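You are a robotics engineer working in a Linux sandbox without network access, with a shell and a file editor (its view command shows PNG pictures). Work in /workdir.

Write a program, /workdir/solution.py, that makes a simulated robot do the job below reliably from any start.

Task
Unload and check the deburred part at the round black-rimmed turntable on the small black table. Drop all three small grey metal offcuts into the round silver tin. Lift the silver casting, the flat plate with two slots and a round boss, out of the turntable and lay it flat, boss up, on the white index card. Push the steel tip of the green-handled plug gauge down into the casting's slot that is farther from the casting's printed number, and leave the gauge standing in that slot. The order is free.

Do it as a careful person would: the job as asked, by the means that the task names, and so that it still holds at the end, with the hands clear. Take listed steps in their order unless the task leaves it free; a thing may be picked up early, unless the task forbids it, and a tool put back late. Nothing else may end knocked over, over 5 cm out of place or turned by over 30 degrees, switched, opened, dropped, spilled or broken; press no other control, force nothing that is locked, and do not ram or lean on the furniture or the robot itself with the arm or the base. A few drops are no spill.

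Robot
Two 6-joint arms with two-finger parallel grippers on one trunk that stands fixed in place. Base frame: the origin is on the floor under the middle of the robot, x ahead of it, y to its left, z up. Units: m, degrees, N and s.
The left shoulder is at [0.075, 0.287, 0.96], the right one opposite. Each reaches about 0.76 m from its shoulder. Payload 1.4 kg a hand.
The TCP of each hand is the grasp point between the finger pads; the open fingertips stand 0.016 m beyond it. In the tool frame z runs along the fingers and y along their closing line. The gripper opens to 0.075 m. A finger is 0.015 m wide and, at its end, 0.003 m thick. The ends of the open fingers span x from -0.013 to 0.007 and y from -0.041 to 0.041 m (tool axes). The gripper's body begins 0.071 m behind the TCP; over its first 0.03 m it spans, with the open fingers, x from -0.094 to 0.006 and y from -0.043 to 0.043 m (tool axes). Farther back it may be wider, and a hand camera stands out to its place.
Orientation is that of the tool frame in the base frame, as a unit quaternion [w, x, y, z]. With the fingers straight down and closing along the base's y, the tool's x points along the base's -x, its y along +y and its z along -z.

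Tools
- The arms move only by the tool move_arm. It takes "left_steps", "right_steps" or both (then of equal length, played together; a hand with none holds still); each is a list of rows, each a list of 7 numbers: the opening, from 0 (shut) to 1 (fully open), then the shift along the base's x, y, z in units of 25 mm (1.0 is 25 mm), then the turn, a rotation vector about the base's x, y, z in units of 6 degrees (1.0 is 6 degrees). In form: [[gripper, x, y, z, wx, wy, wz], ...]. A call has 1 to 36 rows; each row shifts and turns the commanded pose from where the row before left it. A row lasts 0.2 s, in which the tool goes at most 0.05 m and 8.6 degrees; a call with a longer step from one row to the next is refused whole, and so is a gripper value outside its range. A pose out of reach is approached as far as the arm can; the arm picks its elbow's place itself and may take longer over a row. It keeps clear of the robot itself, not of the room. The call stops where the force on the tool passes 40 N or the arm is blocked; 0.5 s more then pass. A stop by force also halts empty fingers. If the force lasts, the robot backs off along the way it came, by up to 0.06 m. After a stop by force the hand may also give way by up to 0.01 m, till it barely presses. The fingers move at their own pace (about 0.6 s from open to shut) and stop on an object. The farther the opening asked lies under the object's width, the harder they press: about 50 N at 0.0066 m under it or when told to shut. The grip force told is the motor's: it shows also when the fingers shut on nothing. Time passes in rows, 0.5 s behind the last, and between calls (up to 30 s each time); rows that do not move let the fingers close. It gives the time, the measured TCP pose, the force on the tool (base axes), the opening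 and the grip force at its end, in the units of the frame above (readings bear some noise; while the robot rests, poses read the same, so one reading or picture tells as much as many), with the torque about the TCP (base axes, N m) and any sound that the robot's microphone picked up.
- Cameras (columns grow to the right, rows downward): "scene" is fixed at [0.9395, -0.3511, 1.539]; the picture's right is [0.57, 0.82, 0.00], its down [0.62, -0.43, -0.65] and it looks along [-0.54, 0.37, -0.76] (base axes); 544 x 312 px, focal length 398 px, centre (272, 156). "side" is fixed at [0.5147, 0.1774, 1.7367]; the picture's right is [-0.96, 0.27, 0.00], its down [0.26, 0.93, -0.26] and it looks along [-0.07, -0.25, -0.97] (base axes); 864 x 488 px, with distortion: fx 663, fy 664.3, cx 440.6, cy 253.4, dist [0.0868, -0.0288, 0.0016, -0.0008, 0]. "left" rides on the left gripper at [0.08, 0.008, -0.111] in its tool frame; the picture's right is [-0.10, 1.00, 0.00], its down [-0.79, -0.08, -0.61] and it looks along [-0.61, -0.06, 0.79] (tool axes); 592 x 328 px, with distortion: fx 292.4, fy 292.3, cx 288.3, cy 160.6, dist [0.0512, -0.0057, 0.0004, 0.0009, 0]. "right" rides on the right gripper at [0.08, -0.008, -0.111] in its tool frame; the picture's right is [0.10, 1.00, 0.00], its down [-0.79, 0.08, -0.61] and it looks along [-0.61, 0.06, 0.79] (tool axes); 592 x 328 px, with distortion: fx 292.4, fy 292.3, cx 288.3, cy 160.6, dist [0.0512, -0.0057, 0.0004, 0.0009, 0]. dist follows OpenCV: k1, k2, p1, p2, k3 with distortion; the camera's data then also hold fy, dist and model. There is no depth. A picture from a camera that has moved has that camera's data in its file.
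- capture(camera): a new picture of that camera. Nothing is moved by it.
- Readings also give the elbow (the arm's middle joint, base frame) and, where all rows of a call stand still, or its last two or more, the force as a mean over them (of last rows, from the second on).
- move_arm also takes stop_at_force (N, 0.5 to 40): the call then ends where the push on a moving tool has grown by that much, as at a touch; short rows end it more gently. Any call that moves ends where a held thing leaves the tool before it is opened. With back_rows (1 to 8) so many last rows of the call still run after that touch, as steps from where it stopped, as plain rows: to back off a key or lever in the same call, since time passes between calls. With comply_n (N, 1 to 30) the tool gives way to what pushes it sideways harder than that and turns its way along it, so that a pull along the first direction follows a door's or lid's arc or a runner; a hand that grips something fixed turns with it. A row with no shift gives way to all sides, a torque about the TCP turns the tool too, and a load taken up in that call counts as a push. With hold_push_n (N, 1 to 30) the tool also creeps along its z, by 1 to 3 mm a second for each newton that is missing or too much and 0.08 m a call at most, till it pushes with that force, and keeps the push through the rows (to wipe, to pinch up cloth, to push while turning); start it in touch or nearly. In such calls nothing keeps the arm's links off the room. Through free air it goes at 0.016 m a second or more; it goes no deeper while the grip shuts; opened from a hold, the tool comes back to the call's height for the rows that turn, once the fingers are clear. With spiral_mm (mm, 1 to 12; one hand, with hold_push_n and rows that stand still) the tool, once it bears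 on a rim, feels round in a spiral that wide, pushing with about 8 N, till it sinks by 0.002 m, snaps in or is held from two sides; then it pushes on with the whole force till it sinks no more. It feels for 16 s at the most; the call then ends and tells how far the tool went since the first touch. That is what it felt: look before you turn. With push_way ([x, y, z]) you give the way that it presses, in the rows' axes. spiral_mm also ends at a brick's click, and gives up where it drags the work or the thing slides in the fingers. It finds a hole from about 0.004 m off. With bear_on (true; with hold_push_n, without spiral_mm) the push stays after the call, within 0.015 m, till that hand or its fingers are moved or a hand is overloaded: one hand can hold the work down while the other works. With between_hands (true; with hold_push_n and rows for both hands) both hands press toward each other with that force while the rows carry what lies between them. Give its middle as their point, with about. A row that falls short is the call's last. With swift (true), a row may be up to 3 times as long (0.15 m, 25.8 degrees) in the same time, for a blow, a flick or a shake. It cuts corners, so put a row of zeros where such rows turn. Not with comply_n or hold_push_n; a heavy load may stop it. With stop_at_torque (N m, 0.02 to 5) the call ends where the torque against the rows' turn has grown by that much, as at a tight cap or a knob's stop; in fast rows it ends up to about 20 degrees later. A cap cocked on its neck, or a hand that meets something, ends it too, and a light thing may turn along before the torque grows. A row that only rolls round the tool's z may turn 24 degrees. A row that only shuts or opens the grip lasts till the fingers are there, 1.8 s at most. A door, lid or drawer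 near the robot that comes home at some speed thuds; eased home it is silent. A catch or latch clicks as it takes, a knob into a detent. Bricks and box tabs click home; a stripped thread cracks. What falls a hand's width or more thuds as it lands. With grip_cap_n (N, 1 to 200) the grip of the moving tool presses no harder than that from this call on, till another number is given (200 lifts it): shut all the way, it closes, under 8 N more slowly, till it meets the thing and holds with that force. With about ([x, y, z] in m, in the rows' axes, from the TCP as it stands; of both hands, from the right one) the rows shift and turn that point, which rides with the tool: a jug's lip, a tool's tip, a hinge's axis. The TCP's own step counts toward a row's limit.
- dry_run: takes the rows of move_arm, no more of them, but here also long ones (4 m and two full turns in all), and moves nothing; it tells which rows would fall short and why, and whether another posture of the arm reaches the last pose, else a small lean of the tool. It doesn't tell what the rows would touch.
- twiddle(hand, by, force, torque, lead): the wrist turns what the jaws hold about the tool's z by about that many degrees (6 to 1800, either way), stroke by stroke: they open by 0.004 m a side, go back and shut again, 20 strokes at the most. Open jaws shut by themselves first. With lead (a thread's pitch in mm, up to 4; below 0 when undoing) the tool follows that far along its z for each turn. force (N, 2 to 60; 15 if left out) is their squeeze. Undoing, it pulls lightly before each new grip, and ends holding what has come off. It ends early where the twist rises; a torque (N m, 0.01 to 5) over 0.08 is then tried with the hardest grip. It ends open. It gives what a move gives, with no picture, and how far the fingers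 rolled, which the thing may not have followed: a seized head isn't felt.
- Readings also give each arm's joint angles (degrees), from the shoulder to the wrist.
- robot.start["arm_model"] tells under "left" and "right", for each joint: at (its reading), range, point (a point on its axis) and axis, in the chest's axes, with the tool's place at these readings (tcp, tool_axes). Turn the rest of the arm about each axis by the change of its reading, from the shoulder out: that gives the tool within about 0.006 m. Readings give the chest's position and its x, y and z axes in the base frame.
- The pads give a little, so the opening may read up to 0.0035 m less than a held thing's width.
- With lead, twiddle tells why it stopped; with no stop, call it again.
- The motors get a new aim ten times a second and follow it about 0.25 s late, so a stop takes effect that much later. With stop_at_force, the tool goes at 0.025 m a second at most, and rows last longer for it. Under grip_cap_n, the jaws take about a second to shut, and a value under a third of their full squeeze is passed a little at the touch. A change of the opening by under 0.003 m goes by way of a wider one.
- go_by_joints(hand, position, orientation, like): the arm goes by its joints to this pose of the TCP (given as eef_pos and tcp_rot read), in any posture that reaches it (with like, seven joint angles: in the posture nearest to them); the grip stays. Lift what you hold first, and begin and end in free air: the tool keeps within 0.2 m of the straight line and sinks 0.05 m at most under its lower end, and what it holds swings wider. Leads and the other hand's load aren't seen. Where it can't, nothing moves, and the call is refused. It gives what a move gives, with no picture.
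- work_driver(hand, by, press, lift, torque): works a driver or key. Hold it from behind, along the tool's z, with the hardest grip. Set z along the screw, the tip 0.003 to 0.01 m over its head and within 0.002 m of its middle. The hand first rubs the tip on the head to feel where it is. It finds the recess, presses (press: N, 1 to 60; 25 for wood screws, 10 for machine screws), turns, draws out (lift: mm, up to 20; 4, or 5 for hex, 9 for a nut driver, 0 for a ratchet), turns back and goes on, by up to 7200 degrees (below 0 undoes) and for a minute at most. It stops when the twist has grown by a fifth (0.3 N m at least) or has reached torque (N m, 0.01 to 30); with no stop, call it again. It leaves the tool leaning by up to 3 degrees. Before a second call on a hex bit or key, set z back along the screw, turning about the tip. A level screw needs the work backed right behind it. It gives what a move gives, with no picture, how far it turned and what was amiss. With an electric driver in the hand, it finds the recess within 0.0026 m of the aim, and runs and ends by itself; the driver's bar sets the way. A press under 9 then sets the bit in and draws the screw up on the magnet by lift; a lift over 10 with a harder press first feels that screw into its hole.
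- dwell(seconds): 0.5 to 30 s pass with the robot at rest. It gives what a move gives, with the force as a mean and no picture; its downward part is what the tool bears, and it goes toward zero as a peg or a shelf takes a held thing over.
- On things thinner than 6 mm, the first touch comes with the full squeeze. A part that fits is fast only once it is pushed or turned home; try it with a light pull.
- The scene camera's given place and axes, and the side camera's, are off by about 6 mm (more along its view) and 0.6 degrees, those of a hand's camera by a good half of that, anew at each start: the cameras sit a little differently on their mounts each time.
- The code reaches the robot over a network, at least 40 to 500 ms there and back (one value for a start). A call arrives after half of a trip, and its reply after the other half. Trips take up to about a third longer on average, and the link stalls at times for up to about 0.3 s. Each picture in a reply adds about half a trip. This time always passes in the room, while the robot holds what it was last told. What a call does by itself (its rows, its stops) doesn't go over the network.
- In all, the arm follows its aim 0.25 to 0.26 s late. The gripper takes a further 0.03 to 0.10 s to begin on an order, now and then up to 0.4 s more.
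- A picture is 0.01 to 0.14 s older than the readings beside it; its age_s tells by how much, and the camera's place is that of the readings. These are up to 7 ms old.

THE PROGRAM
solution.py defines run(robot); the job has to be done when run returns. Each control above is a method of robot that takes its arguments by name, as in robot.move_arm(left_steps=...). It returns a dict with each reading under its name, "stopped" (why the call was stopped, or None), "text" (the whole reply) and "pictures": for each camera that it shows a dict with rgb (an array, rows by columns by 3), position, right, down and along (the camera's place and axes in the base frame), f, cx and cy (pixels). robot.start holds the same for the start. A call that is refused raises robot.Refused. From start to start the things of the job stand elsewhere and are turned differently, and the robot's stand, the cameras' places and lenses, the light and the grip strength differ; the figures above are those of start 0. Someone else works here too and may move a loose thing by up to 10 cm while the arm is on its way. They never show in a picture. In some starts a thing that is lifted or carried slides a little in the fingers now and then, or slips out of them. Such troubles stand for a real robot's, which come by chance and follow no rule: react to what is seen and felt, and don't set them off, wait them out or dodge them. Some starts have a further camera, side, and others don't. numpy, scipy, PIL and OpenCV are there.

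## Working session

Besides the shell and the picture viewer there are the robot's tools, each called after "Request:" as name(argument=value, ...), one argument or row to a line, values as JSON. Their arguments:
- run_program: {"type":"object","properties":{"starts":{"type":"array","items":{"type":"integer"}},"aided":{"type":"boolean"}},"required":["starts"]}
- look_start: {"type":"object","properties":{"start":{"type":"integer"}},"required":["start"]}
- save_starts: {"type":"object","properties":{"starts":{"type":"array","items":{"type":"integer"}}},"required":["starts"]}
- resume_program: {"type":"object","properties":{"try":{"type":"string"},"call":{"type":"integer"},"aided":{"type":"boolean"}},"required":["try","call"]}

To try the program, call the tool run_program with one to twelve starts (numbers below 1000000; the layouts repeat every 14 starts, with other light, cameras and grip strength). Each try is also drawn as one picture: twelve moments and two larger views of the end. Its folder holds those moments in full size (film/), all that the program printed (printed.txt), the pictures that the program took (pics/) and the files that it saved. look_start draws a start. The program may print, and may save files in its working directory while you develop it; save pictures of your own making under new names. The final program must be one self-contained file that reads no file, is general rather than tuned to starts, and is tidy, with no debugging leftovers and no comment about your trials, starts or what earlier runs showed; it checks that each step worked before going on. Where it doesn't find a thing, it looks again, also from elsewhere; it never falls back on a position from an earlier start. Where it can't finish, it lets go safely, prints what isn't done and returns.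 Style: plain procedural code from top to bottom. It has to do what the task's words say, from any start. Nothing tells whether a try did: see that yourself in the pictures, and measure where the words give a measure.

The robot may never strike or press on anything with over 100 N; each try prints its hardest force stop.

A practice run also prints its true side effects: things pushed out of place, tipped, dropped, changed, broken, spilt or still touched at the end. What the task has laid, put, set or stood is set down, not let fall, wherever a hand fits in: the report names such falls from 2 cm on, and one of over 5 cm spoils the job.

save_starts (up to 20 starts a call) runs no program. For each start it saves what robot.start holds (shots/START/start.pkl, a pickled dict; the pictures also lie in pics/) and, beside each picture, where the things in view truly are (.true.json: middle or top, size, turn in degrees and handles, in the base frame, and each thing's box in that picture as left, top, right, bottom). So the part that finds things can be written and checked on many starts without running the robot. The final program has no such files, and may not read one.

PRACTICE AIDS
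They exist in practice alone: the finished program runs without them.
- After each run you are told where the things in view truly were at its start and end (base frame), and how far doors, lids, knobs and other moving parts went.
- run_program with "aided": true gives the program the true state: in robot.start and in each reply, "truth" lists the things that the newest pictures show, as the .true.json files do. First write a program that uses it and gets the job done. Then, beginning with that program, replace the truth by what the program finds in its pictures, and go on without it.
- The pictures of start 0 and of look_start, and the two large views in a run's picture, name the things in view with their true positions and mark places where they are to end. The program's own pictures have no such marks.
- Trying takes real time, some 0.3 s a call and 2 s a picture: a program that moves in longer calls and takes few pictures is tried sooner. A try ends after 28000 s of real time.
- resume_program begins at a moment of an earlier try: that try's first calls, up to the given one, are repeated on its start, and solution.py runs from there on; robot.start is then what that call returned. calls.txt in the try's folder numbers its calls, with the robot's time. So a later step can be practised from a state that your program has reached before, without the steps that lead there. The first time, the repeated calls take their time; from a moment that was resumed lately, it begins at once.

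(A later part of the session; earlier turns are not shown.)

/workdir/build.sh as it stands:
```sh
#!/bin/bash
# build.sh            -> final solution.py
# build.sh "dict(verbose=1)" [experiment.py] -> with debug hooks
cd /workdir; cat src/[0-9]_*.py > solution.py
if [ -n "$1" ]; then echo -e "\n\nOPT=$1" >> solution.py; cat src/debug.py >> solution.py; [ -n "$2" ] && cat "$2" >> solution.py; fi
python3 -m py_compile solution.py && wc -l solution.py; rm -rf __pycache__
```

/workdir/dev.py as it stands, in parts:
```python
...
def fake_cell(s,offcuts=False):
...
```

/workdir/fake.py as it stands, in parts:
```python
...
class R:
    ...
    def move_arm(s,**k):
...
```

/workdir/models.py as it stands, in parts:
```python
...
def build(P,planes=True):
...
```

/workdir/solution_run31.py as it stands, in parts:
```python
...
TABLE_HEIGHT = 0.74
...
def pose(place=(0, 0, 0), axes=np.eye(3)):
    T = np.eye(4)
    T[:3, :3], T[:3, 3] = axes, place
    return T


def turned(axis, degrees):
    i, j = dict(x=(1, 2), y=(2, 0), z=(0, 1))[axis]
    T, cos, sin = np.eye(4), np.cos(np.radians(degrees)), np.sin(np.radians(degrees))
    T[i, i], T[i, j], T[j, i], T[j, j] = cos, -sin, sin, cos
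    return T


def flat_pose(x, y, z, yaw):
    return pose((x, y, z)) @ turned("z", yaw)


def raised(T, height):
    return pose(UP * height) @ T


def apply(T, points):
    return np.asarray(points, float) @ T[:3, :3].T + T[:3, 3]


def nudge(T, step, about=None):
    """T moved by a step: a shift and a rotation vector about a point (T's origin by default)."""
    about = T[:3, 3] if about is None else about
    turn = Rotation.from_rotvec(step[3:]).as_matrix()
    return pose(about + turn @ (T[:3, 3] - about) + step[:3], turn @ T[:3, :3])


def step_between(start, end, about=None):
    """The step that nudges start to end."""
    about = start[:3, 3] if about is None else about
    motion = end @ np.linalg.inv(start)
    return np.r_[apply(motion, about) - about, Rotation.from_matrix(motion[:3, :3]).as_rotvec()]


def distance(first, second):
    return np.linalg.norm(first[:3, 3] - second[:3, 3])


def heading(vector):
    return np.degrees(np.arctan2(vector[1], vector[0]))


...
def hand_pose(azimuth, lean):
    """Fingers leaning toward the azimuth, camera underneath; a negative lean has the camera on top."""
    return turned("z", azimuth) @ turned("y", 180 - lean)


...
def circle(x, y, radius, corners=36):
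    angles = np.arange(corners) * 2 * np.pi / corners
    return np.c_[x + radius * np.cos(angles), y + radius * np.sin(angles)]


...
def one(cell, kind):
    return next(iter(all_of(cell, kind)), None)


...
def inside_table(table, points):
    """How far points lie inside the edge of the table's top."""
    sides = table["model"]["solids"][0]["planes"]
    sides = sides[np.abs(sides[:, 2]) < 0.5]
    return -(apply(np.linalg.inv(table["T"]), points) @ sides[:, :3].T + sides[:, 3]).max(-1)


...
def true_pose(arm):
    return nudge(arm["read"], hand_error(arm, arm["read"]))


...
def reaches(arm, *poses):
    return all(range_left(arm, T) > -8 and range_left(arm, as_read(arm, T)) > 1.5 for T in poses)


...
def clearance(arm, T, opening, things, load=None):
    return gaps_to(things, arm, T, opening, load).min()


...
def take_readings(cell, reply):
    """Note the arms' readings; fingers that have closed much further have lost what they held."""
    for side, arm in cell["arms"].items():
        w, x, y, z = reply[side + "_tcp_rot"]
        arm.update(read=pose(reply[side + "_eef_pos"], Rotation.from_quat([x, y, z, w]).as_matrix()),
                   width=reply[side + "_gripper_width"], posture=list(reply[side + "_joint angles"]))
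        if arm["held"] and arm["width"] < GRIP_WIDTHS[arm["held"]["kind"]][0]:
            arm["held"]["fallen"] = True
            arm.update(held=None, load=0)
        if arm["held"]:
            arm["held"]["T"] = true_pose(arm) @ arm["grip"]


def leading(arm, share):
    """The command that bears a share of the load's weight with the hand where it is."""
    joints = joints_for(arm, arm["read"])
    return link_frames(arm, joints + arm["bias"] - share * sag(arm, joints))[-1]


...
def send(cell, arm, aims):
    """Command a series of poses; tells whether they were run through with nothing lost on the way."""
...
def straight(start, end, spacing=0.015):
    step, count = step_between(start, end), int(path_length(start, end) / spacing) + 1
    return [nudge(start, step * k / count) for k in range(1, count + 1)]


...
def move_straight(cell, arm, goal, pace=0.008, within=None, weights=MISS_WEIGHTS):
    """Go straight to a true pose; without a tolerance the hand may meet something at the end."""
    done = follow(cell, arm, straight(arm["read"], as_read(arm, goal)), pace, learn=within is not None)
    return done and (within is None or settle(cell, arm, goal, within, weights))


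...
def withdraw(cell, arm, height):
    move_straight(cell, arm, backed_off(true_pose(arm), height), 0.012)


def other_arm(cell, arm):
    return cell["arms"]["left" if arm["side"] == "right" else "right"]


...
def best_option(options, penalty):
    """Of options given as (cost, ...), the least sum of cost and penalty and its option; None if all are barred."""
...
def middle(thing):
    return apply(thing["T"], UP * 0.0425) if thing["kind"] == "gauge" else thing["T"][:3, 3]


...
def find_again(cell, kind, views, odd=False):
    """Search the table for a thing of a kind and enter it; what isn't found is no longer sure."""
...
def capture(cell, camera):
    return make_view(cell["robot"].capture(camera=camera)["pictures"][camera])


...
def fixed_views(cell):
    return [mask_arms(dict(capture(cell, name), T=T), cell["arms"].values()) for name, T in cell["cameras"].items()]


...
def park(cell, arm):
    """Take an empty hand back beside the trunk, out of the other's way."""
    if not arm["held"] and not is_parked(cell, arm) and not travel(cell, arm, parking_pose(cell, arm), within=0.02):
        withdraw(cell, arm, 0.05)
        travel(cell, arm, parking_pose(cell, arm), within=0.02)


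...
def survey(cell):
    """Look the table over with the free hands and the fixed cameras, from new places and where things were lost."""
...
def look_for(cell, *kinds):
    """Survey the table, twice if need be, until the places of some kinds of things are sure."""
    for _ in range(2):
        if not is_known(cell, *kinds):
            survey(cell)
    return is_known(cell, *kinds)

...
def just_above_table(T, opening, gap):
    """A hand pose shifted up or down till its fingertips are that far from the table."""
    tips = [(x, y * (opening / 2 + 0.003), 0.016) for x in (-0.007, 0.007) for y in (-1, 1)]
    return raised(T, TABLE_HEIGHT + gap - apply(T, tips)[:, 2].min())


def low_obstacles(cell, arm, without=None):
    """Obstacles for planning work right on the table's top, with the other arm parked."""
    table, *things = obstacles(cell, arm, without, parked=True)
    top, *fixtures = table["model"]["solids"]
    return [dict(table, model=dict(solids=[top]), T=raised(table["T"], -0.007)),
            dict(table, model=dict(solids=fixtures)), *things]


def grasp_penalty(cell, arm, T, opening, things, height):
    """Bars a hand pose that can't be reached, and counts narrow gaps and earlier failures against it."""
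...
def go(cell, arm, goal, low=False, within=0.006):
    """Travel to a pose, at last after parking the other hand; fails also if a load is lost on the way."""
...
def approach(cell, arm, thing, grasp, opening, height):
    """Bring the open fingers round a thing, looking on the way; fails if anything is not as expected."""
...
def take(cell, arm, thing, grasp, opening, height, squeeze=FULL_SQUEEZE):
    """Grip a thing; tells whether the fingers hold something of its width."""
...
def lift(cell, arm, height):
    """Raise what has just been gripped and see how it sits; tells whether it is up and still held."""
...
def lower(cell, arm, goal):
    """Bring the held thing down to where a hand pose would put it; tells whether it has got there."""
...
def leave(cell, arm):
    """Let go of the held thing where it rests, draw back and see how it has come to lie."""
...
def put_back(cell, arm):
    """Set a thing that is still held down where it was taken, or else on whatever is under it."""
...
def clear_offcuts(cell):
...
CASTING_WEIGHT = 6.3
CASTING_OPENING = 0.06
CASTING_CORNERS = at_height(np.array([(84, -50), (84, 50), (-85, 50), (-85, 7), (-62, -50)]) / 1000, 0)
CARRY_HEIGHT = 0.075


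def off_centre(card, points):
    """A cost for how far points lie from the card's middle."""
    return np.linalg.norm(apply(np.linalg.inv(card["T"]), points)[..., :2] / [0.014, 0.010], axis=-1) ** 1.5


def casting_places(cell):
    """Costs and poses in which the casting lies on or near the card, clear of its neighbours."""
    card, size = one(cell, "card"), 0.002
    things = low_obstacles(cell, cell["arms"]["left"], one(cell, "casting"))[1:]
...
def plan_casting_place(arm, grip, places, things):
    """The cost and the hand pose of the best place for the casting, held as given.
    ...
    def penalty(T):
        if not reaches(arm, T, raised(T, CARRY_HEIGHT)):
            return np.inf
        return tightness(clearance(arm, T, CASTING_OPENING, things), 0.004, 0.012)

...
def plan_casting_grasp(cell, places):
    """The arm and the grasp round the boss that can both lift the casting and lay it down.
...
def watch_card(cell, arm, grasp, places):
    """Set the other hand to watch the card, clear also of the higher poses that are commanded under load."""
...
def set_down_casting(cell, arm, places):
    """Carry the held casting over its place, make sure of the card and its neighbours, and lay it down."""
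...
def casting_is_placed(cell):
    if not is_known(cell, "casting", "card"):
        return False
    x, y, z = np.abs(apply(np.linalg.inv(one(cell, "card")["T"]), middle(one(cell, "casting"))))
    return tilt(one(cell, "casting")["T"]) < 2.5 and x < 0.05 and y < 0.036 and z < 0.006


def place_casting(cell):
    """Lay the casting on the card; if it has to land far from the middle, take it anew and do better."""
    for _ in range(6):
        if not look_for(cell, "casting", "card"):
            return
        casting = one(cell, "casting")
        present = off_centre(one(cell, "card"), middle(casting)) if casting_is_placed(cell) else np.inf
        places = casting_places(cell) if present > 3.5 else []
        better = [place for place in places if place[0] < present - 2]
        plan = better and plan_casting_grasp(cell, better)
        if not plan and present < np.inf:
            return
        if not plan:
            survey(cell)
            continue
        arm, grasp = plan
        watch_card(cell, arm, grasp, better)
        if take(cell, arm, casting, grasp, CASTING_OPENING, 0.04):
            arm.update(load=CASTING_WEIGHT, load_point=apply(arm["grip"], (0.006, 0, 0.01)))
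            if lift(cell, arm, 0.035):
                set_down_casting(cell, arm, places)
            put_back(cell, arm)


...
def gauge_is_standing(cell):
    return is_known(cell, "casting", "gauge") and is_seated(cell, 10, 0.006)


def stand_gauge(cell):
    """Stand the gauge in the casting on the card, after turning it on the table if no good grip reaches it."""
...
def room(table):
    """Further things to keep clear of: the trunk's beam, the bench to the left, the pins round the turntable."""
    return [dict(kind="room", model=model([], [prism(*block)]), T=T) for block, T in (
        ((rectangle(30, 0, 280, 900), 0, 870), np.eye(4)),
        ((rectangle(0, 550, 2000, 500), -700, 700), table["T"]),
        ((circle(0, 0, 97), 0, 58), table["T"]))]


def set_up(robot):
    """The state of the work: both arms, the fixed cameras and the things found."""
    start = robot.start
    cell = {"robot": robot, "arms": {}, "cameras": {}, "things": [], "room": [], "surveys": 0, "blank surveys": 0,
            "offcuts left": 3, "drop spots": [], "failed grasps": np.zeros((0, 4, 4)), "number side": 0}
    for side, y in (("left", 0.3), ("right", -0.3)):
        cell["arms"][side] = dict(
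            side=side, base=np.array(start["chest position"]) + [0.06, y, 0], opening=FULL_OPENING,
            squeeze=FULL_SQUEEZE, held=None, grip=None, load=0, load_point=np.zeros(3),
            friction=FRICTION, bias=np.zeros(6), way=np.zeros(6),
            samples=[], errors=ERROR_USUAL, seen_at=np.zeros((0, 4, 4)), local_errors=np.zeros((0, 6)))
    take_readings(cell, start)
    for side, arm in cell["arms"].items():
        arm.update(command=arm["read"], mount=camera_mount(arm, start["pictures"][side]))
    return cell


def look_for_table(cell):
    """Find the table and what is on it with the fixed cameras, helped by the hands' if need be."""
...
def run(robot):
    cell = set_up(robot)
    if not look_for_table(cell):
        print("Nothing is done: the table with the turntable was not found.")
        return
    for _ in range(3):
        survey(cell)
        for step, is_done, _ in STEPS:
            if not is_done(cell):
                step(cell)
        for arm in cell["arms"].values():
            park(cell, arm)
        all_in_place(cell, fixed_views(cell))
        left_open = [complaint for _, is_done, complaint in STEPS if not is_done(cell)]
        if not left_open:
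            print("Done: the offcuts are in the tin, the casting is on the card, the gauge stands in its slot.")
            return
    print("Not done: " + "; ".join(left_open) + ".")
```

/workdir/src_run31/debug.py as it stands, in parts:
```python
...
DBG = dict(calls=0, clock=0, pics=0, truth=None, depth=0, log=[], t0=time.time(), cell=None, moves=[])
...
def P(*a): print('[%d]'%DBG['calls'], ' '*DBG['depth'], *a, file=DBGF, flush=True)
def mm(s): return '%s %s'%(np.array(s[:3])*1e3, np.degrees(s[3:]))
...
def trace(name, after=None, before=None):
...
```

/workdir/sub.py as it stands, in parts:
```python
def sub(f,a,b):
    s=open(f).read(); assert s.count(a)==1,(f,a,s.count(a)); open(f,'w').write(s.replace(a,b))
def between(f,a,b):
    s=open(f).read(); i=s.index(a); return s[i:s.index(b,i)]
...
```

```bash
cd /workdir
python3 - <<'E'
import ast
s=open('/workdir/src/4_look.py').read()+open('/workdir/src/3_motion.py').read()
for n in ast.parse(s).body:
    if isinstance(n,ast.FunctionDef) and n.name in('confirm','all_in_place','find_again','freedom','survey','clearance','gaps_to','reaches','middle','look_for'): print(ast.get_source_segment(s,n),'\n')
E
grep -h -B3 "MOVED" runs/025_start26/dbg.txt runs/028_start19/dbg.txt runs/028_start34/dbg.txt runs/030_start51/dbg.txt runs/029_start41/dbg.txt | grep -E "MISSING|confirm" | sed 's/  */ /g' | cut -c1-140; sed -n 100,122p src/debug.py | cut -c1-200
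```

```text
def middle(thing):
    return apply(thing["T"], UP * 0.0425) if thing["kind"] == "gauge" else thing["T"][:3, 3] 

def freedom(thing):
    """How a thing's pose may differ from a guess."""
    return spread(4, 4, 3, 4) if middle(thing)[2] > TABLE_HEIGHT + 0.008 else SLIDING 

def find_again(cell, kind, views, odd=False):
    """Search the table for a thing of a kind and enter it; what isn't found is no longer sure."""
    thing = one(cell, kind)
    rest = [other for other in others(cell, thing) if other["sure"] or other["kind"] != "offcut"]
    found = search(cell, kind, views, rest)
    if odd and not (found and found[0]["support"] > 1.5 * LEAST_SUPPORT[kind]):
        found = sorted(found + search(cell, kind, views, rest, odd), key=lambda other: -other["support"])
    if thing:
        thing.update(found[0] if found else dict(sure=False))
    else:
        cell["things"] += found[:1] 

def confirm(cell, thing, views, deviations):
    """Correct a thing's pose where the views show it. It is no longer sure if they should show it but don't."""
    if is_covered(cell, thing):
        return thing["sure"]
    trial = dict(thing)
    value, count = refine(views, trial, others(cell, thing), deviations)
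    if value > LEAST_SUPPORT[thing["kind"]] and count > 12:
        thing.update(T=trial["T"], sure=True)
    elif count > (20 if thing["kind"] == "offcut" else 30):
        thing["sure"] = False
    return thing["sure"] 

def all_in_place(cell, views):
    """Check the loose things against new views, and find those again that someone has moved."""
    in_place = True
    for thing in others(cell, one(cell, "table")):
        if not thing["sure"] or support(views, [thing], others(cell, thing))[0] > LEAST_SUPPORT[thing["kind"]]:
            continue
        before = thing["T"]
        if not confirm(cell, thing, views, freedom(thing)):
            if thing["kind"] == "offcut":
                found = search(cell, "offcut", views, others(cell, thing))
                found = [other for other in found if distance(other["T"], before) < 0.13 and not is_in_tin(cell, other)]
                thing.update(found[0] if found else {})
            else:
                find_again(cell, thing["kind"], views)
        in_place &= thing["sure"] and distance(thing["T"], before) < 0.005
    return in_place 

def survey(cell):
    """Look the table over with the free hands and the fixed cameras, from new places and where things were lost."""
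    views, number, table = [], cell["surveys"], one(cell, "table")["T"]
    cell["surveys"] += 1
    unsure = [thing for thing in cell["things"] if number and not thing["sure"] and not is_held(cell, thing)]
    spots = SURVEY_SPOTS[number % 3] + [apply(np.linalg.inv(table), middle(thing))[:2] for thing in unsure]
    for x, y in sorted(spots, key=lambda spot: spot[1]):
        arm = cell["arms"]["left" if y > -0.08 else "right"]
        if not arm["held"]:
            park(cell, other_arm(cell, arm))
            if watch(cell, arm, apply(table, [(x, y, 0.01)]), 0.24, turn=(0, 30, -30, 0)[number % 4]):
                views.append(hand_view(cell, arm))
    views += fixed_views(cell)
    for kind in ("casting", "tin", "card", "gauge"):
        thing = one(cell, kind)
        lost = not thing or thing.pop("fallen", False)
        if lost or not (is_held(cell, thing) or confirm(cell, thing, views, freedom(thing))):
            find_again(cell, kind, views, odd=number > 0)
    find_offcuts(cell, views, odd=number > 0) 

def look_for(cell, *kinds):
    """Survey the table, twice if need be, until the places of some kinds of things are sure."""
    for _ in range(2):
        if not is_known(cell, *kinds):
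            survey(cell)
    return is_known(cell, *kinds) 

def reaches(arm, *poses):
    return all(range_left(arm, T) > -8 and range_left(arm, as_read(arm, T)) > 1.5 for T in poses) 

def gaps_to(things, arm, T, opening, load=None):
    """The gap between each thing and an arm with its hand at T, load included; the other arm gets more room."""
    points = hand_model(round(opening * 1000))["points"]
    if load:
        points = np.r_[points, apply(arm["grip"], SURFACES[load["kind"]])]
    points, frames = apply(T, points), link_frames(arm, joints_for(arm, T))
    links = np.vstack([apply(frame, surface) for frame, surface in zip(frames[2:], LINK_POINTS[1:])])
    gaps = np.array([depth_outside(points, [thing]).min() for thing in things])
    for k, thing in enumerate(things):
        if thing["kind"] in ("hand", "link"):
            gaps[k] = min(gaps[k], depth_outside(links, [thing], 0.08).min() - 0.028)
    return gaps 

def clearance(arm, T, opening, things, load=None):
    return gaps_to(things, arm, T, opening, load).min() 

[51] MISSING offcut 0.03/49 err[-63.8 25. -0.1] yaw -133/-134.0 tilt 0.0/0
[49] MISSING offcut 0.00/43 
[80] confirm tin 0.78/129 
[28] MISSING tin 0.02/10 
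[219] MISSING gauge 0.10/126 
for n in list(globals()):
    if n.startswith('plan_'): t_plan(n)
trace('measure_load',lambda r,cell,arm,views,*a,**k: P('measure_load',r,'sup',['%.2f/%d'%support([v],[arm['held']],others(cell,arm['held'])) for v in views],vs_truth(arm['held']),'grip',mm(step_betwee
for n in ('approach','lower','leave','bring_gauge','line_up_gauge','find_slot','push_gauge_home'): trace(n)
trace('put_back',lambda *a:0,lambda cell,arm: arm['held'] and P('PUT BACK'))
trace('drop_in_tin',lambda r,cell,arm:P('left',cell['offcuts left']))
for n in ('clear_offcuts','place_casting','stand_gauge','set_down_casting','insert_gauge','turn_gauge'):
    if n in globals(): trace(n,lambda *a:0,checkpoint(n))
STEPS=[(globals()[a.__name__],b,c) for a,b,c in STEPS]
_run=run
def run(robot):
    robot=Proxy(robot)
    try:
        if 'experiment' in globals(): experiment(robot)
        else: _run(robot)
    except Exception: traceback.print_exc(file=sys.stdout); traceback.print_exc(file=DBGF)
    finally:
        if DBG['cell']: DBG['log'].append(dict(call=DBG['calls'],mark='end',cell=strip(DBG['cell']),offset=DBG.get('offset')))
        pickle.dump(dict(log=DBG['log'],moves=DBG['moves']),open('log.pkl','wb')); P('clock %.0fs real %.0fs cpu %.0fs'%(DBG['clock'],time.time()-DBG['t0'],time.process_time()))
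_tr=take_readings
def take_readings(cell,reply):
    _tr(cell,reply)
    for side,a in cell['arms'].items(): a['force']=np.array(reply[side+'_wrist_force'])
```

```bash
cd /workdir && cat > ex/slide.py <<'E'

def experiment(robot):
    cell=set_up(robot); DBG['cell']=cell; look_for_table(cell); survey(cell)
    _leave=leave
    def my_leave(cell,arm):
        if arm['held']['kind']=='casting':
            hand,things=true_pose(arm),low_obstacles(cell,arm)[1:]; c=middle(arm['held']); options=[]
            for x,y,yaw in product(range(-50,51,10),range(-50,51,10),range(-30,31,10)):
                options.append((-np.hypot(x,y)/50-abs(yaw)/30,nudge(hand,np.r_[x/1e3,y/1e3,0,0,0,np.radians(yaw)],c),(x,y,yaw)))
            def penalty(T,_):
                path=straight(hand,T)
                if not reaches(arm,*path): return np.inf
                return 0 if all(clearance(arm,H,CASTING_OPENING,things,arm['held'])>0.002 and inside_table(one(cell,'table'),(H@arm['grip'])[:3,3])>.04 for H in path[::-1]) else np.inf
            T,m=best_option(options,penalty)[1]
            print('casting before',c.round(3),heading(arm['held']['T'][:3,0]),'slide',m, 'offset',DBG.get('offset'))
            send(cell,arm,straight(arm['command'],leading(arm,0))); arm['load']=0
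            print(move_straight(cell,arm,T,0.004),mm(step_between(hand,true_pose(arm),c)),arm['force'])
        _leave(cell,arm)
    globals()['leave']=my_leave
    casting=one(cell,'casting'); places=casting_places(cell); arm,grasp=plan_casting_grasp(cell,places)
    watch_card(cell,arm,grasp,places)
    take(cell, arm, casting, grasp, CASTING_OPENING, 0.04)
    arm.update(load=CASTING_WEIGHT, load_point=apply(arm["grip"], (0.006, 0, 0.01)))
    lift(cell, arm, 0.035); set_down_casting(cell, arm, places)
    for arm in cell["arms"].values(): park(cell, arm)
    fixed_views(cell)
E
./build.sh "dict(verbose=1,noside=0)" ex/slide.py
```

```text
2130 solution.py
```

Request:
run_program(
  starts=[68,50],
  aided=true,
)

```text
start 68: the program ran to its end; ended at 179 s after 81 calls; force stops 0; side effects: none; picture: runs/033_start68/film.png
truly, at the start (base frame, m): sprue offcut middle [0.473, -0.191, 0.744], turned -135.0 degrees; offcut tin middle [0.463, -0.018, 0.765], turned -135.0 degrees; sprue offcut middle [0.458, -0.142, 0.744], turned -37.0 degrees; sprue offcut middle [0.496, 0.121, 0.744], turned 68.0 degrees; finished casting middle [0.619, 0.065, 0.819], turned -135.0 degrees; index card middle [0.561, -0.123, 0.741], turned 109.0 degrees; plug gauge middle [0.488, -0.251, 0.747], turned -85.0 degrees; deburred slot top [0.623, 0.098, 0.797], turned -135.0 degrees; black turntable middle [0.62, 0.066, 0.763], turned to -0.0 degrees (shut 0.0, open 360.0)
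truly, at the end (base frame, m): sprue offcut middle [0.473, -0.191, 0.744], turned -135.0 degrees; offcut tin middle [0.463, -0.018, 0.765], turned -135.0 degrees; sprue offcut middle [0.458, -0.142, 0.744], turned -37.0 degrees; sprue offcut middle [0.496, 0.121, 0.744], turned 68.0 degrees; finished casting middle [0.551, -0.145, 0.765], turned -103.0 degrees; index card middle [0.565, -0.127, 0.741], turned 106.0 degrees; plug gauge middle [0.488, -0.251, 0.747], turned -85.0 degrees; deburred slot top [0.537, -0.117, 0.742], turned -103.0 degrees; black turntable middle [0.62, 0.066, 0.763], turned to -0.0 degrees (shut 0.0, open 360.0)
truly, parts that move: black turntable turns from 0 (shut) to 360 (open) degrees: -0 at the start, -0 to -0 on the way, -0 at the end
casting before [ 0.6 -0.1  0.7] -94.73355813008844 slide (0, -30, -10) offset [-0. -0.  0.]
True [ -0.6 -21.9  -3.4] [ 0.3  1.1 -8.1] [ 1.5 -1.4 -0.4]

start 50: the program ran to its end; ended at 41 s after 10 calls; force stops 0; side effects: none; picture: runs/033_start50/film.png
truly, at the start (base frame, m): sprue offcut middle [0.546, 0.017, 0.744], turned -125.0 degrees; offcut tin middle [0.498, 0.088, 0.765], turned -135.0 degrees; sprue offcut middle [0.497, -0.072, 0.744], turned 58.0 degrees; sprue offcut middle [0.523, 0.2, 0.744], turned 179.0 degrees; finished casting middle [0.654, 0.171, 0.819], turned -135.0 degrees; index card middle [0.624, -0.024, 0.741], turned 102.0 degrees; plug gauge middle [0.523, -0.145, 0.747], turned -85.0 degrees; deburred slot top [0.659, 0.204, 0.797], turned -135.0 degrees; black turntable middle [0.656, 0.172, 0.763], turned to -0.0 degrees (shut 0.0, open 360.0)
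truly, at the end (base frame, m): sprue offcut middle [0.546, 0.017, 0.744], turned -125.0 degrees; offcut tin middle [0.498, 0.088, 0.765], turned -135.0 degrees; sprue offcut middle [0.497, -0.072, 0.744], turned 58.0 degrees; sprue offcut middle [0.523, 0.2, 0.744], turned 179.0 degrees; finished casting middle [0.654, 0.171, 0.819], turned -135.0 degrees; index card middle [0.624, -0.024, 0.741], turned 102.0 degrees; plug gauge middle [0.523, -0.145, 0.747], turned -85.0 degrees; deburred slot top [0.659, 0.204, 0.797], turned -135.0 degrees; black turntable middle [0.656, 0.172, 0.763], turned to -0.0 degrees (shut 0.0, open 360.0)
truly, parts that move: black turntable turns from 0 (shut) to 360 (open) degrees: -0 at the start, -0 to -0 on the way, -0 at the end
Traceback (most recent call last):
  File "solution.py", line 2095, in run
    if 'experiment' in globals(): experiment(robot)
                                  ~~~~~~~~~~^^^^^^^
  File "solution.py", line 2124, in experiment
    casting=one(cell,'casting'); places=casting_places(cell); arm,grasp=plan_casting_grasp(cell,places)
                                                              ^^^^^^^^^
TypeError: cannot unpack non-iterable NoneType object
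```

```bash
cd /workdir && sed -n 78,94p runs/032_start69/calls.txt | tr '\n' ';'; cat > solution.py <<'E'
import time
def run(robot):
    print(robot.start["text"][:200].replace("\n"," | "), robot.start["left_gripper_width"])
    for k in range(3):
        r=robot.capture(camera="side")
        print(r["clock"] if "clock" in r else "", [(t["name"],t["centre"],t["yaw"],t.get("tilt")) for t in r["truth"] if t["name"] in("index card","finished casting")])
        time.sleep(0.3)
E
```

```text
78 194.8 s move_arm;79 195.6 s go_by_joints;80 196.5 s go_by_joints;81 197.3 s go_by_joints;82 198.1 s go_by_joints;83 198.9 s go_by_joints;84 199.7 s go_by_joints;85 199.7 s capture;86 200.5 s capture;87 200.6 s capture;88 204.0 s go_by_joints;89 204.8 s go_by_joints;90 205.9 s go_by_joints;91 206.7 s go_by_joints;92 207.8 s go_by_joints;93 208.6 s go_by_joints;94 214.5 s move_arm;
```

Request:
resume_program(
  try="032_start69",
  call=92,
  aided=true,
)

```text
start 69: the program ran to its end; ended at 208 s after 3 calls; force stops 0; side effects: casting done was dropped, not set down; casting done doesn't lie flat; picture: runs/034_start69/film.png
truly, at the start (base frame, m): sprue offcut middle [0.544, -0.191, 0.744], turned -135.0 degrees; offcut tin middle [0.534, -0.018, 0.765], turned -135.0 degrees; sprue offcut middle [0.531, -0.147, 0.744], turned -103.0 degrees; sprue offcut middle [0.584, 0.128, 0.744], turned 129.0 degrees; finished casting middle [0.69, 0.065, 0.819], turned -135.0 degrees; index card middle [0.636, -0.117, 0.741], turned 115.0 degrees; plug gauge middle [0.559, -0.251, 0.747], turned -85.0 degrees; deburred slot top [0.694, 0.098, 0.797], turned -135.0 degrees
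truly, at the end (base frame, m): sprue offcut middle [0.549, 0.011, 0.754], turned -14.0 degrees; offcut tin middle [0.534, -0.018, 0.765], turned -135.0 degrees; sprue offcut middle [0.554, -0.02, 0.748], turned -163.0 degrees; sprue offcut middle [0.523, -0.019, 0.748], turned -172.0 degrees; finished casting middle [0.62, -0.095, 0.79], turned -115.0 degrees; index card middle [0.631, -0.134, 0.742], turned 114.0 degrees; plug gauge middle [0.559, -0.251, 0.747], turned -85.0 degrees; deburred slot top [0.615, -0.058, 0.775], turned -115.0 degrees; black turntable middle [0.691, 0.066, 0.763], turned to 0.0 degrees (shut 0.0, open 360.0)
truly, parts that move: black turntable turns from 0 (shut) to 360 (open) degrees: -0 at the start, -0 to -0 on the way, 0 at the end
clock: 207.2 | left_eef_pos: [0.6481, -0.0882, 0.9331] | left_tcp_rot: [0.612, 0.188, 0.753, -0.151] | left_wrist_force: [-0.5, 0.0, 0.6] | left_torque: [-0.02, -0.02, 0.04] | left_gripper_width: 0.0 | left_gripp 0.0
 [('finished casting', [0.62, -0.095, 0.79], -115.0, 18), ('index card', [0.631, -0.134, 0.742], 114.0, 2)]
 [('finished casting', [0.62, -0.095, 0.79], -115.0, 18), ('index card', [0.631, -0.134, 0.742], 114.0, 2)]
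 [('finished casting', [0.62, -0.095, 0.79], -115.0, 18), ('index card', [0.631, -0.134, 0.742], 114.0, 2)]
```

Request:
resume_program(
  try="032_start69",
  call=110,
  aided=true,
)

```text
start 69: the program ran to its end; ended at 257 s after 3 calls; force stops 0; side effects: casting done was dropped, not set down; casting done doesn't lie flat; picture: runs/035_start69/film.png
truly, at the start (base frame, m): sprue offcut middle [0.544, -0.191, 0.744], turned -135.0 degrees; offcut tin middle [0.534, -0.018, 0.765], turned -135.0 degrees; sprue offcut middle [0.531, -0.147, 0.744], turned -103.0 degrees; sprue offcut middle [0.584, 0.128, 0.744], turned 129.0 degrees; finished casting middle [0.69, 0.065, 0.819], turned -135.0 degrees; index card middle [0.636, -0.117, 0.741], turned 115.0 degrees; plug gauge middle [0.559, -0.251, 0.747], turned -85.0 degrees; deburred slot top [0.694, 0.098, 0.797], turned -135.0 degrees
truly, at the end (base frame, m): sprue offcut middle [0.549, 0.011, 0.754], turned -14.0 degrees; offcut tin middle [0.534, -0.018, 0.765], turned -135.0 degrees; sprue offcut middle [0.523, -0.019, 0.748], turned -172.0 degrees; finished casting middle [0.62, -0.095, 0.79], turned -115.0 degrees; index card middle [0.631, -0.134, 0.742], turned 114.0 degrees; plug gauge middle [0.559, -0.251, 0.747], turned -85.0 degrees; deburred slot top [0.615, -0.058, 0.775], turned -115.0 degrees; black turntable middle [0.691, 0.066, 0.763], turned to 0.0 degrees (shut 0.0, open 360.0)
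truly, parts that move: black turntable turns from 0 (shut) to 360 (open) degrees: 0 at the start, 0 to 0 on the way, 0 at the end
taken 0.0746
 [('finished casting', [0.62, -0.095, 0.79], -115.0, 18), ('index card', [0.631, -0.134, 0.742], 114.0, 2)]
 [('finished casting', [0.62, -0.095, 0.79], -115.0, 18), ('index card', [0.631, -0.134, 0.742], 114.0, 2)]
 [('finished casting', [0.62, -0.095, 0.79], -115.0, 18), ('index card', [0.631, -0.134, 0.742], 114.0, 2)]
```

```bash
cd /workdir && python3 - <<'E'
import cv2,numpy as np
fs=['pics/105_scene','pics/116_right','pics/118_right','pics/121_right','pics/123_right','pics/132_scene']
t=[]
for f in fs:
    im=cv2.resize(cv2.imread(f'runs/032_start69/{f}.png'),(592,328)); cv2.putText(im,f[5:],(5,20),0,.6,(0,255,255),2); t.append(im)
cv2.imwrite('v/seq.png',np.vstack([np.hstack(t[:3]),np.hstack(t[3:])]))
E
```

```text
(no output)
```

View /workdir/v/seq.png

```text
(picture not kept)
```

```bash
cd /workdir && ./build.sh && cmp solution.py runs/031_start66/solution.py && echo "restored = tested version"
diff -r src src_run31 && echo src unchanged; cat mkres.py | head -30; grep -n "def watch" -A42 src/4_look.py | head -80
```

```text
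1979 solution.py
restored = tested version
src unchanged
"""mkres.py RUN CALL -> prints code that restores the cell logged last at or before CALL"""
from dev import *
import base64,zlib
R=pickle.load(open(rundir(sys.argv[1])+'/log.pkl','rb')); call=int(sys.argv[2])
l=[l for l in R['log'] if l['call']<=call][-1]; off=[x['offset'] for x in R['log'] if 'offset' in x][0]
print('# state of call',l['call'],l.get('mark'),file=sys.stderr)
print('''def restore(robot):
    import base64,zlib
    c,off=pickle.loads(zlib.decompress(base64.b64decode(%r)))
    cell=unstrip(c,robot); DBG['cell']=cell; DBG['calls']=%d
    if off is not None: DBG['offset']=off
    if 'left_eef_pos' in robot.start: take_readings(cell,robot.start)
    return cell
'''%(base64.b64encode(zlib.compress(pickle.dumps((l['cell'],off)))),call))
271:def watch(cell, arm, targets, away, avoid=(), **wishes):
272-    """Point a free hand's camera at some points, clear of further things to avoid."""
273-    plan = plan_watch(cell, arm, targets, away, obstacles(cell, arm) + list(avoid), **wishes)
274-    if plan and travel(cell, arm, *plan, within=0.02):
275-        set_opening(cell, arm, FULL_OPENING)
276-        return True
277-    return False
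278-
279-
280-def survey(cell):
281-    """Look the table over with the free hands and the fixed cameras, from new places and where things were lost."""
282-    views, number, table = [], cell["surveys"], one(cell, "table")["T"]
283-    cell["surveys"] += 1
284-    unsure = [thing for thing in cell["things"] if number and not thing["sure"] and not is_held(cell, thing)]
285-    spots = SURVEY_SPOTS[number % 3] + [apply(np.linalg.inv(table), middle(thing))[:2] for thing in unsure]
286-    for x, y in sorted(spots, key=lambda spot: spot[1]):
287-        arm = cell["arms"]["left" if y > -0.08 else "right"]
288-        if not arm["held"]:
289-            park(cell, other_arm(cell, arm))
290-            if watch(cell, arm, apply(table, [(x, y, 0.01)]), 0.24, turn=(0, 30, -30, 0)[number % 4]):
291-                views.append(hand_view(cell, arm))
292-    views += fixed_views(cell)
293-    for kind in ("casting", "tin", "card", "gauge"):
294-        thing = one(cell, kind)
295-        lost = not thing or thing.pop("fallen", False)
296-        if lost or not (is_held(cell, thing) or confirm(cell, thing, views, freedom(thing))):
297-            find_again(cell, kind, views, odd=number > 0)
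298-    find_offcuts(cell, views, odd=number > 0)
299-
300-
301-def is_known(cell, *kinds):
302-    return all(one(cell, kind) and one(cell, kind)["sure"] for kind in kinds)
303-
304-
305-def look_for(cell, *kinds):
306-    """Survey the table, twice if need be, until the places of some kinds of things are sure."""
307-    for _ in range(2):
308-        if not is_known(cell, *kinds):
309-            survey(cell)
310-    return is_known(cell, *kinds)
311-
```

```bash
cd /workdir && cat > ex/drag.py <<'E'

def experiment(robot):
    cell=set_up(robot); DBG['cell']=cell; look_for_table(cell); survey(cell)
    card=one(cell,'card')
    for depth,step in ((0.008,(0,-0.03,0,0,0,np.radians(25))),(0.016,(0,0.03,0,0,0,np.radians(-25)))):
        things={side:low_obstacles(cell,arm) for side,arm in cell['arms'].items()}
        motion=nudge(card['T'],np.array(step))@np.linalg.inv(card['T']); options=[]
        for arm,yaw,lean in product(cell['arms'].values(),range(0,360,15),(0,16,32)):
            T=just_above_table(pose(middle(card))@hand_pose(yaw,lean),0.045,0.003)
            options.append((lean/25+np.linalg.norm(middle(card)-arm['base'])/.1,arm,T,motion@T))
        arm,first,last=best_option(options,lambda arm,*Ts:sum(grasp_penalty(cell,arm,T,.045,things[arm['side']],.04) for T in Ts))[1]
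        park(cell,other_arm(cell,arm)); before=card['T']
        if approach(cell,arm,card,first,.045,.04):
            for goal in (first,last):
                ok=move_straight(cell,arm,raised(goal,-depth),.004); print(ok,mm(step_between(first,true_pose(arm))),arm['force'])
            withdraw(cell,arm,.04); park(cell,arm); fixed_views(cell)
            print(depth,[(t['centre'],t['yaw']) for t in DBG['truth'] if t['name']=='index card'])
            find_again(cell,'card',fixed_views(cell)); print('card moved',mm(step_between(before,card['T'])))
E
./build.sh "dict(verbose=1,noside=0)" ex/drag.py
```

```text
2122 solution.py
```

Request:
run_program(
  starts=[69],
  aided=true,
)

```text
start 69: the program ran to its end; ended at 125 s after 43 calls; force stops 0; side effects: none; picture: runs/036_start69/film.png
truly, at the start (base frame, m): sprue offcut middle [0.544, -0.191, 0.744], turned -135.0 degrees; offcut tin middle [0.534, -0.018, 0.765], turned -135.0 degrees; sprue offcut middle [0.531, -0.147, 0.744], turned -103.0 degrees; sprue offcut middle [0.584, 0.128, 0.744], turned 129.0 degrees; finished casting middle [0.69, 0.065, 0.819], turned -135.0 degrees; index card middle [0.636, -0.117, 0.741], turned 115.0 degrees; plug gauge middle [0.559, -0.251, 0.747], turned -85.0 degrees; deburred slot top [0.694, 0.098, 0.797], turned -135.0 degrees
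truly, at the end (base frame, m): sprue offcut middle [0.544, -0.191, 0.744], turned -135.0 degrees; offcut tin middle [0.534, -0.018, 0.765], turned -135.0 degrees; sprue offcut middle [0.531, -0.147, 0.744], turned -103.0 degrees; sprue offcut middle [0.584, 0.128, 0.744], turned 129.0 degrees; finished casting middle [0.69, 0.065, 0.819], turned -135.0 degrees; index card middle [0.653, -0.103, 0.741], turned 103.0 degrees; plug gauge middle [0.559, -0.251, 0.747], turned -85.0 degrees; deburred slot top [0.694, 0.098, 0.797], turned -135.0 degrees
truly, parts that move: black turntable turns from 0 (shut) to 360 (open) degrees: -0 at the start, -0 to -0 on the way, -0 at the end
True [ 4.3  0.4 -0.6] [ 0.2 -0.6 -0.2] [-5.7 -1.7  2.4]
True [  6.3 -26.8  -1.8] [ 0.6 -1.5 25.1] [-6.3 -0.6  2.2]
0.008 [([0.641, -0.129, 0.741], 118.0)]
card moved [  4.2 -11.8  -0.4] [-0.1  0.2  2.9]
True [ 4.2  2.2 -2.2] [ 1.  -1.1 -0.1] [-0.4  0.   5.7]
True [11.2 30.9 -1. ] [  1.4  -2.5 -25.4] [-7.  -3.3  3.1]
0.016 [([0.653, -0.103, 0.741], 103.0)]
card moved [12.8 26.3  0. ] [ -0.    0.  -15.2]
```

```bash
cd /workdir && ./build.sh && cmp solution.py runs/031_start66/solution.py && echo restored
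```

```text
1979 solution.py
restored
```

```bash
cd /workdir
cat sub.py; cat > /tmp/e.py <<'E'
from sub import *
sub(J,'''def place_casting(cell):
    """Lay the casting on the card; if it has to land far from the middle, take it anew and do better."""
    for _ in range(6):
        if not look_for(cell, "casting", "card"):
            return
        casting = one(cell, "casting")
''','''def lift_casting(cell, arm, grasp):
    if not take(cell, arm, one(cell, "casting"), grasp, CASTING_OPENING, 0.04):
        return False
    arm.update(load=CASTING_WEIGHT, load_point=apply(arm["grip"], (0.006, 0, 0.01)))
    return lift(cell, arm, 0.035)


def casting_is_on_turntable(cell):
    return middle(one(cell, "casting"))[2] > TABLE_HEIGHT + 0.045


def reload_casting(cell):
    """Put the casting back on the turntable."""
    seat = raised(one(cell, "table")["T"], PIN_HEIGHT)
    places = [(0, seat @ turned("z", yaw)) for yaw in range(0, 360, 5)]
    plan = plan_casting_grasp(cell, places)
    if plan:
        arm, grasp = plan
        park(cell, other_arm(cell, arm))
        goal = lift_casting(cell, *plan) and plan_casting_place(arm, arm["grip"], places, low_obstacles(cell, arm))[1]
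        if goal and go(cell, arm, carried(*goal, arm["grip"]), low=True, within=0.008) and lower(cell, arm, *goal):
            leave(cell, arm)
        put_back(cell, arm)


def way_home(cell):
    """The step that takes the card back to where it lay before the casting fell; none if that hasn't happened."""
    if cell["card home"] is None:
        return np.zeros(6)
    step = step_between(one(cell, "card")["T"], cell["card home"])
    return np.r_[(cell["card home"] - one(cell, "card")["T"])[:2, 3], 0, 0, 0, (step[5] + np.pi / 2) % np.pi - np.pi / 2]


def card_is_astray(cell, share=1.0):
    step = way_home(cell)
    return max(np.linalg.norm(step[:2]) / 0.04, abs(np.degrees(step[5])) / 24) > share


def plan_card_stroke(cell):
    """An arm and the hand poses between which its two fingertips draw the card home, or part of the way."""
    centre, step, options = middle(one(cell, "card")), way_home(cell), []
    things = {side: low_obstacles(cell, arm) for side, arm in cell["arms"].items()}
    for arm, yaw, lean, share in product(cell["arms"].values(), range(0, 360, 15), (0, 16, 32), (1, 0.5)):
        T = hand_pose(yaw, lean)
        T = just_above_table(pose(centre - 0.016 * T[:3, 2]) @ T, CARD_OPENING, 0.003)
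        cost = lean / 25 + 4 * (1 - share) + np.linalg.norm(centre - arm["base"]) / 0.1
        options.append((cost, arm, T, nudge(T, share * step, centre)))

    def penalty(arm, *ends):
        return sum(grasp_penalty(cell, arm, T, CARD_OPENING, things[arm["side"]], 0.04) for T in ends)

    return best_option(options, penalty)[1]


def draw_card(cell, arm, first, last):
    card = one(cell, "card")
    park(cell, other_arm(cell, arm))
    if approach(cell, arm, card, first, CARD_OPENING, 0.04):
        for T in (first, last):
            move_straight(cell, arm, raised(T, -CARD_PRESS), 0.004)
        move_straight(cell, arm, raised(true_pose(arm), 0.05))
        card.update(sure=False, displaced=True)


def return_card(cell):
    """Get the casting out of the way and draw the card back to where it lay."""
    if not casting_is_on_turntable(cell):
        reload_casting(cell)
    for _ in range(4):
        ready = look_for(cell, "casting", "card") and casting_is_on_turntable(cell)
        plan = ready and card_is_astray(cell, 0.5) and plan_card_stroke(cell)
        if not plan:
            return
        draw_card(cell, *plan)


def place_casting(cell):
    """Lay the casting on the card; if it has to land far from the middle, take it anew and do better."""
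    for attempt in range(9):
        if not look_for(cell, "casting", "card"):
            return
        if attempt < 5 and card_is_astray(cell):
            return_card(cell)
            continue
        casting = one(cell, "casting")
''')
sub(J,'''        if take(cell, arm, casting, grasp, CASTING_OPENING, 0.04):
            arm.update(load=CASTING_WEIGHT, load_point=apply(arm["grip"], (0.006, 0, 0.01)))
            if lift(cell, arm, 0.035):
                set_down_casting(cell, arm, places)
            put_back(cell, arm)
''','''        if lift_casting(cell, arm, grasp):
            set_down_casting(cell, arm, places)
        put_back(cell, arm)
        if casting.get("displaced") and cell["card home"] is None:
            cell["card home"] = one(cell, "card")["T"]
''')
sub(M,'arm["held"]["fallen"] = True','arm["held"]["displaced"] = True')
sub(L,'thing.pop("fallen", False)','thing.pop("displaced", False)')
sub(J,'''CARRY_HEIGHT = 0.075

''','''CARRY_HEIGHT = 0.075
PIN_HEIGHT = 0.058
CARD_OPENING = 0.05
CARD_PRESS = 0.018


def carried(T, grip):
    """The hand pose that holds the casting clear above the place where T would put it."""
    return raised(T, CARRY_HEIGHT if (T @ grip)[2, 3] < TABLE_HEIGHT + PIN_HEIGHT / 2 else 0.03)

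''')
sub(J,'''        if not reaches(arm, T, raised(T, CARRY_HEIGHT)):''','''        if not reaches(arm, T, carried(T, grip)):''')
sub(J,'''((circle(0, 0, 97), 0, 58), table["T"]))]''','''((circle(0, 0, 97), 0, PIN_HEIGHT * 1000), table["T"]))]''')
sub(J,'''"failed grasps": np.zeros((0, 4, 4)), "number side": 0}''','''"failed grasps": np.zeros((0, 4, 4)), "number side": 0,
            "card home": None}''')
sub(J,'''        if not left_open:
            print("Done: the offcuts are in the tin, the casting is on the card, the gauge stands in its slot.")
            return
    print("Not done: " + "; ".join(left_open) + ".")''','''        if not left_open:
            break
    if card_is_astray(cell):
        left_open.append("the card is not back where it lay")
    if left_open:
        print("Not done: " + "; ".join(left_open) + ".")
    else:
        print("Done: the offcuts are in the tin, the casting is on the card, the gauge stands in its slot.")''')
E
PYTHONPATH=. python3 /tmp/e.py; grep -n "fallen" src/*.py; awk 'length>120{print FILENAME": "FNR}' src/[0-9]*.py; grep -n "def fake_cell" -A22 dev.py | cut -c1-200
cat > t47.py <<'E'
from dev import *
for s in range(int(sys.argv[1]),14,2):
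    cell=fake_cell(s,True); cell['things']=[t for t in cell['things'] if t['kind']!='offcut']; cell['card home']=None
    tb=one(cell,'table')['T']; c=one(cell,'casting'); card=one(cell,'card'); home=card['T']; T0=c['T']; out=[]
    places=[(0,raised(tb,PIN_HEIGHT)@turned('z',y)) for y in range(0,360,5)]
    for T in (flat_pose(tb[0,3]-.071,tb[1,3]-.155,.769,-115)@turned('y',18), flat_pose(tb[0,3]-.08,tb[1,3]-.2,.742,-105), flat_pose(tb[0,3]-.095,tb[1,3]-.235,.742,-30)):
        c['T']=T; t=time.time(); r=plan_casting_grasp(cell,places); out.append('%s(%.0fs)'%(r[0]['side'] if r else 'NONE',time.time()-t))
    c['T']=T0; cell['card home']=home
    for d in ((-.036,-.07,40),(0,-.06,0),(-.03,-.03,-45)):
        card['T']=nudge(home,np.r_[d[:2],0,0,0,np.radians(d[2])]); r=plan_card_stroke(cell); out.append('%s/%.0fmm'%(r[0]['side'],distance(r[1],r[2])*1e3) if r else 'NONE')
    print(s,*out,flush=True)
E
(timeout 500 python3 t47.py 0 > /tmp/o0.txt 2>&1 & timeout 500 python3 t47.py 1 > /tmp/o1.txt 2>&1; wait); cat /tmp/o0.txt /tmp/o1.txt | cut -c1-200
```

```text
def sub(f,a,b):
    s=open(f).read(); assert s.count(a)==1,(f,a,s.count(a)); open(f,'w').write(s.replace(a,b))
def between(f,a,b):
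    s=open(f).read(); i=s.index(a); return s[i:s.index(b,i)]
G='src/1_geometry.py'; V='src/2_vision.py'; M='src/3_motion.py'; L='src/4_look.py'; J='src/5_job.py'
src/5_job.py: 403
34:def fake_cell(s,offcuts=False):
35-    tr=true_list(truth(s)); c=[t for t in tr if t[0]=='casting'][0][1]; d=load(s)
36-    table=new_thing('table',pose((c[0]+.0015,c[1]+.0005,.74))); things=[table]
37-    for k,p,y in tr:
38-        T=flat_pose(p[0],p[1],.74,y)
39-        if k=='casting': T=raised(T,.056)@turned('y',3.3)
40-        if k=='offcut':
41-            T=raised(T,.004)
42-            if not offcuts: continue
43-        if k=='gauge': T=flat_pose(p[0],p[1],.747,y+90)@turned('y',-90)@pose(-UP*.0425)
44-        things.append(new_thing(k,T))
45-    cell={"robot": None, "arms": {}, "things": things, "cameras": {}, "surveys": 0, "blank surveys": 0, "offcuts left": 3, "drop spots": [], "number side": 1, "failed grasps": np.zeros((0,4,4))}
46-    for side, y in (("left", 0.3), ("right", -0.3)):
47-        cell["arms"][side] = dict(side=side, base=np.array([0.06, y, .96]), opening=FULL_OPENING, held=None, grip=None, load=0, load_point=np.zeros(3), way=np.zeros(6), bias=np.zeros(6), squeeze=20
48-    take_readings(cell,d)
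49-    for side,a in cell['arms'].items():
50-        a['mount']=np.linalg.inv(a['read'])@make_view(d['pictures'][side])['T']; a['read']=pose((.27,c[1]+.06 if side=='left' else -.42,.98))@hand_pose(0,0); a['command']=a['read']
51-    cell['room']=unstrip(pickle.load(open('/workdir/room.pkl','rb')))['room'] if False else room(table)
52-    return cell
53-def pose_txt(T): return '%s az %.0f lean %.0f side %.0f'%((T[:3,3]*1e3).round(),heading(T[:3,1])-90,np.degrees(np.arcsin(-T[2,0])),np.degrees(np.arcsin(T[2,1])))
0 right(0s) right(0s) right(0s) right/82mm right/60mm right/41mm
2 right(0s) right(0s) right(0s) right/79mm right/60mm right/42mm
4 right(0s) right(0s) right(0s) right/79mm right/60mm right/42mm
6 left(2s) right(2s) right(4s) right/84mm right/60mm right/40mm
8 left(0s) left(0s) right(2s) right/42mm right/30mm right/20mm
10 left(0s) left(0s) right(2s) right/83mm right/60mm right/40mm
12 right(0s) right(0s) right(0s) right/82mm right/60mm right/41mm
1 left(0s) left(0s) NONE(2s) right/81mm right/60mm right/37mm
3 left(0s) left(0s) right(1s) right/81mm right/60mm right/41mm
5 left(1s) left(1s) right(1s) right/83mm right/60mm right/40mm
7 left(0s) left(0s) NONE(2s) right/82mm right/60mm right/40mm
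9 left(0s) left(0s) right(0s) right/79mm right/60mm right/42mm
11 right(0s) right(0s) right(0s) right/80mm right/60mm right/40mm
13 left(2s) right(2s) right(4s) right/82mm right/60mm right/37mm
```

```bash
cd /workdir && cat > /tmp/e.py <<'E'
from sub import *
sub(J,between(J,'''    step = step_between(one(cell, "card")["T"], cell["card home"])''','\n\ndef card_is_astray'),'''    x, y, *_, turn = step_between(one(cell, "card")["T"], cell["card home"])
    return np.array([x, y, 0, 0, 0, (turn + np.pi / 2) % np.pi - np.pi / 2])
''')
E
PYTHONPATH=. python3 /tmp/e.py; cat > ex/astray.py <<'E'

for n in ('reload_casting','return_card','lift_casting'): trace(n)
trace('draw_card',lambda r,cell,*a:P('DRAWN'),lambda cell,*a:P('WAY HOME',mm(way_home(cell))))
def experiment(robot):
    cell=set_up(robot); DBG['cell']=cell; look_for_table(cell); survey(cell); clear_offcuts(cell)
    card,casting=one(cell,'card'),one(cell,'casting'); home=card['T']; tb=one(cell,'table')['T'][:3,3]
    places=casting_places(cell)
    cell['card home']=flat_pose(tb[0]-.085,tb[1]-.245,home[2,3],165)
    return_card(cell); print('displaced by',mm(step_between(home,card['T'])))
    arm,grasp=plan_casting_grasp(cell,places); park(cell,other_arm(cell,arm))
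    lift_casting(cell,arm,grasp); card['T']=home
    _order=order
    def my_order(robot,arm,aims):
        if arm['held'] is casting and np.linalg.norm((middle(casting)-tb)[:2])>.105:
            globals()['order']=_order; P('FORCED DROP')
            robot.move_arm(**{arm['side']+'_steps':[[1,0,0,0,0,0,0]]})
            r=robot.move_arm(**{arm['side']+'_steps':[[1,0,0,1.2,0,0,0],[0,0,0,0,0,0,0],[0,0,0,0,0,0,0],[0,0,0,0,0,0,0],[0,0,0,0,0,0,0]]})
            return dict(r,stopped='lost')
        return _order(robot,arm,aims)
    globals()['order']=my_order
    set_down_casting(cell,arm,places); cell['card home']=home
    place_casting(cell); print('placed',casting_is_placed(cell),'way home',mm(way_home(cell)))
    stand_gauge(cell); print('gauge',gauge_is_standing(cell))
    for arm in cell['arms'].values(): park(cell,arm)
    fixed_views(cell)
E
./build.sh "dict(verbose=1,noside=0)" ex/astray.py
```

```text
2221 solution.py
```

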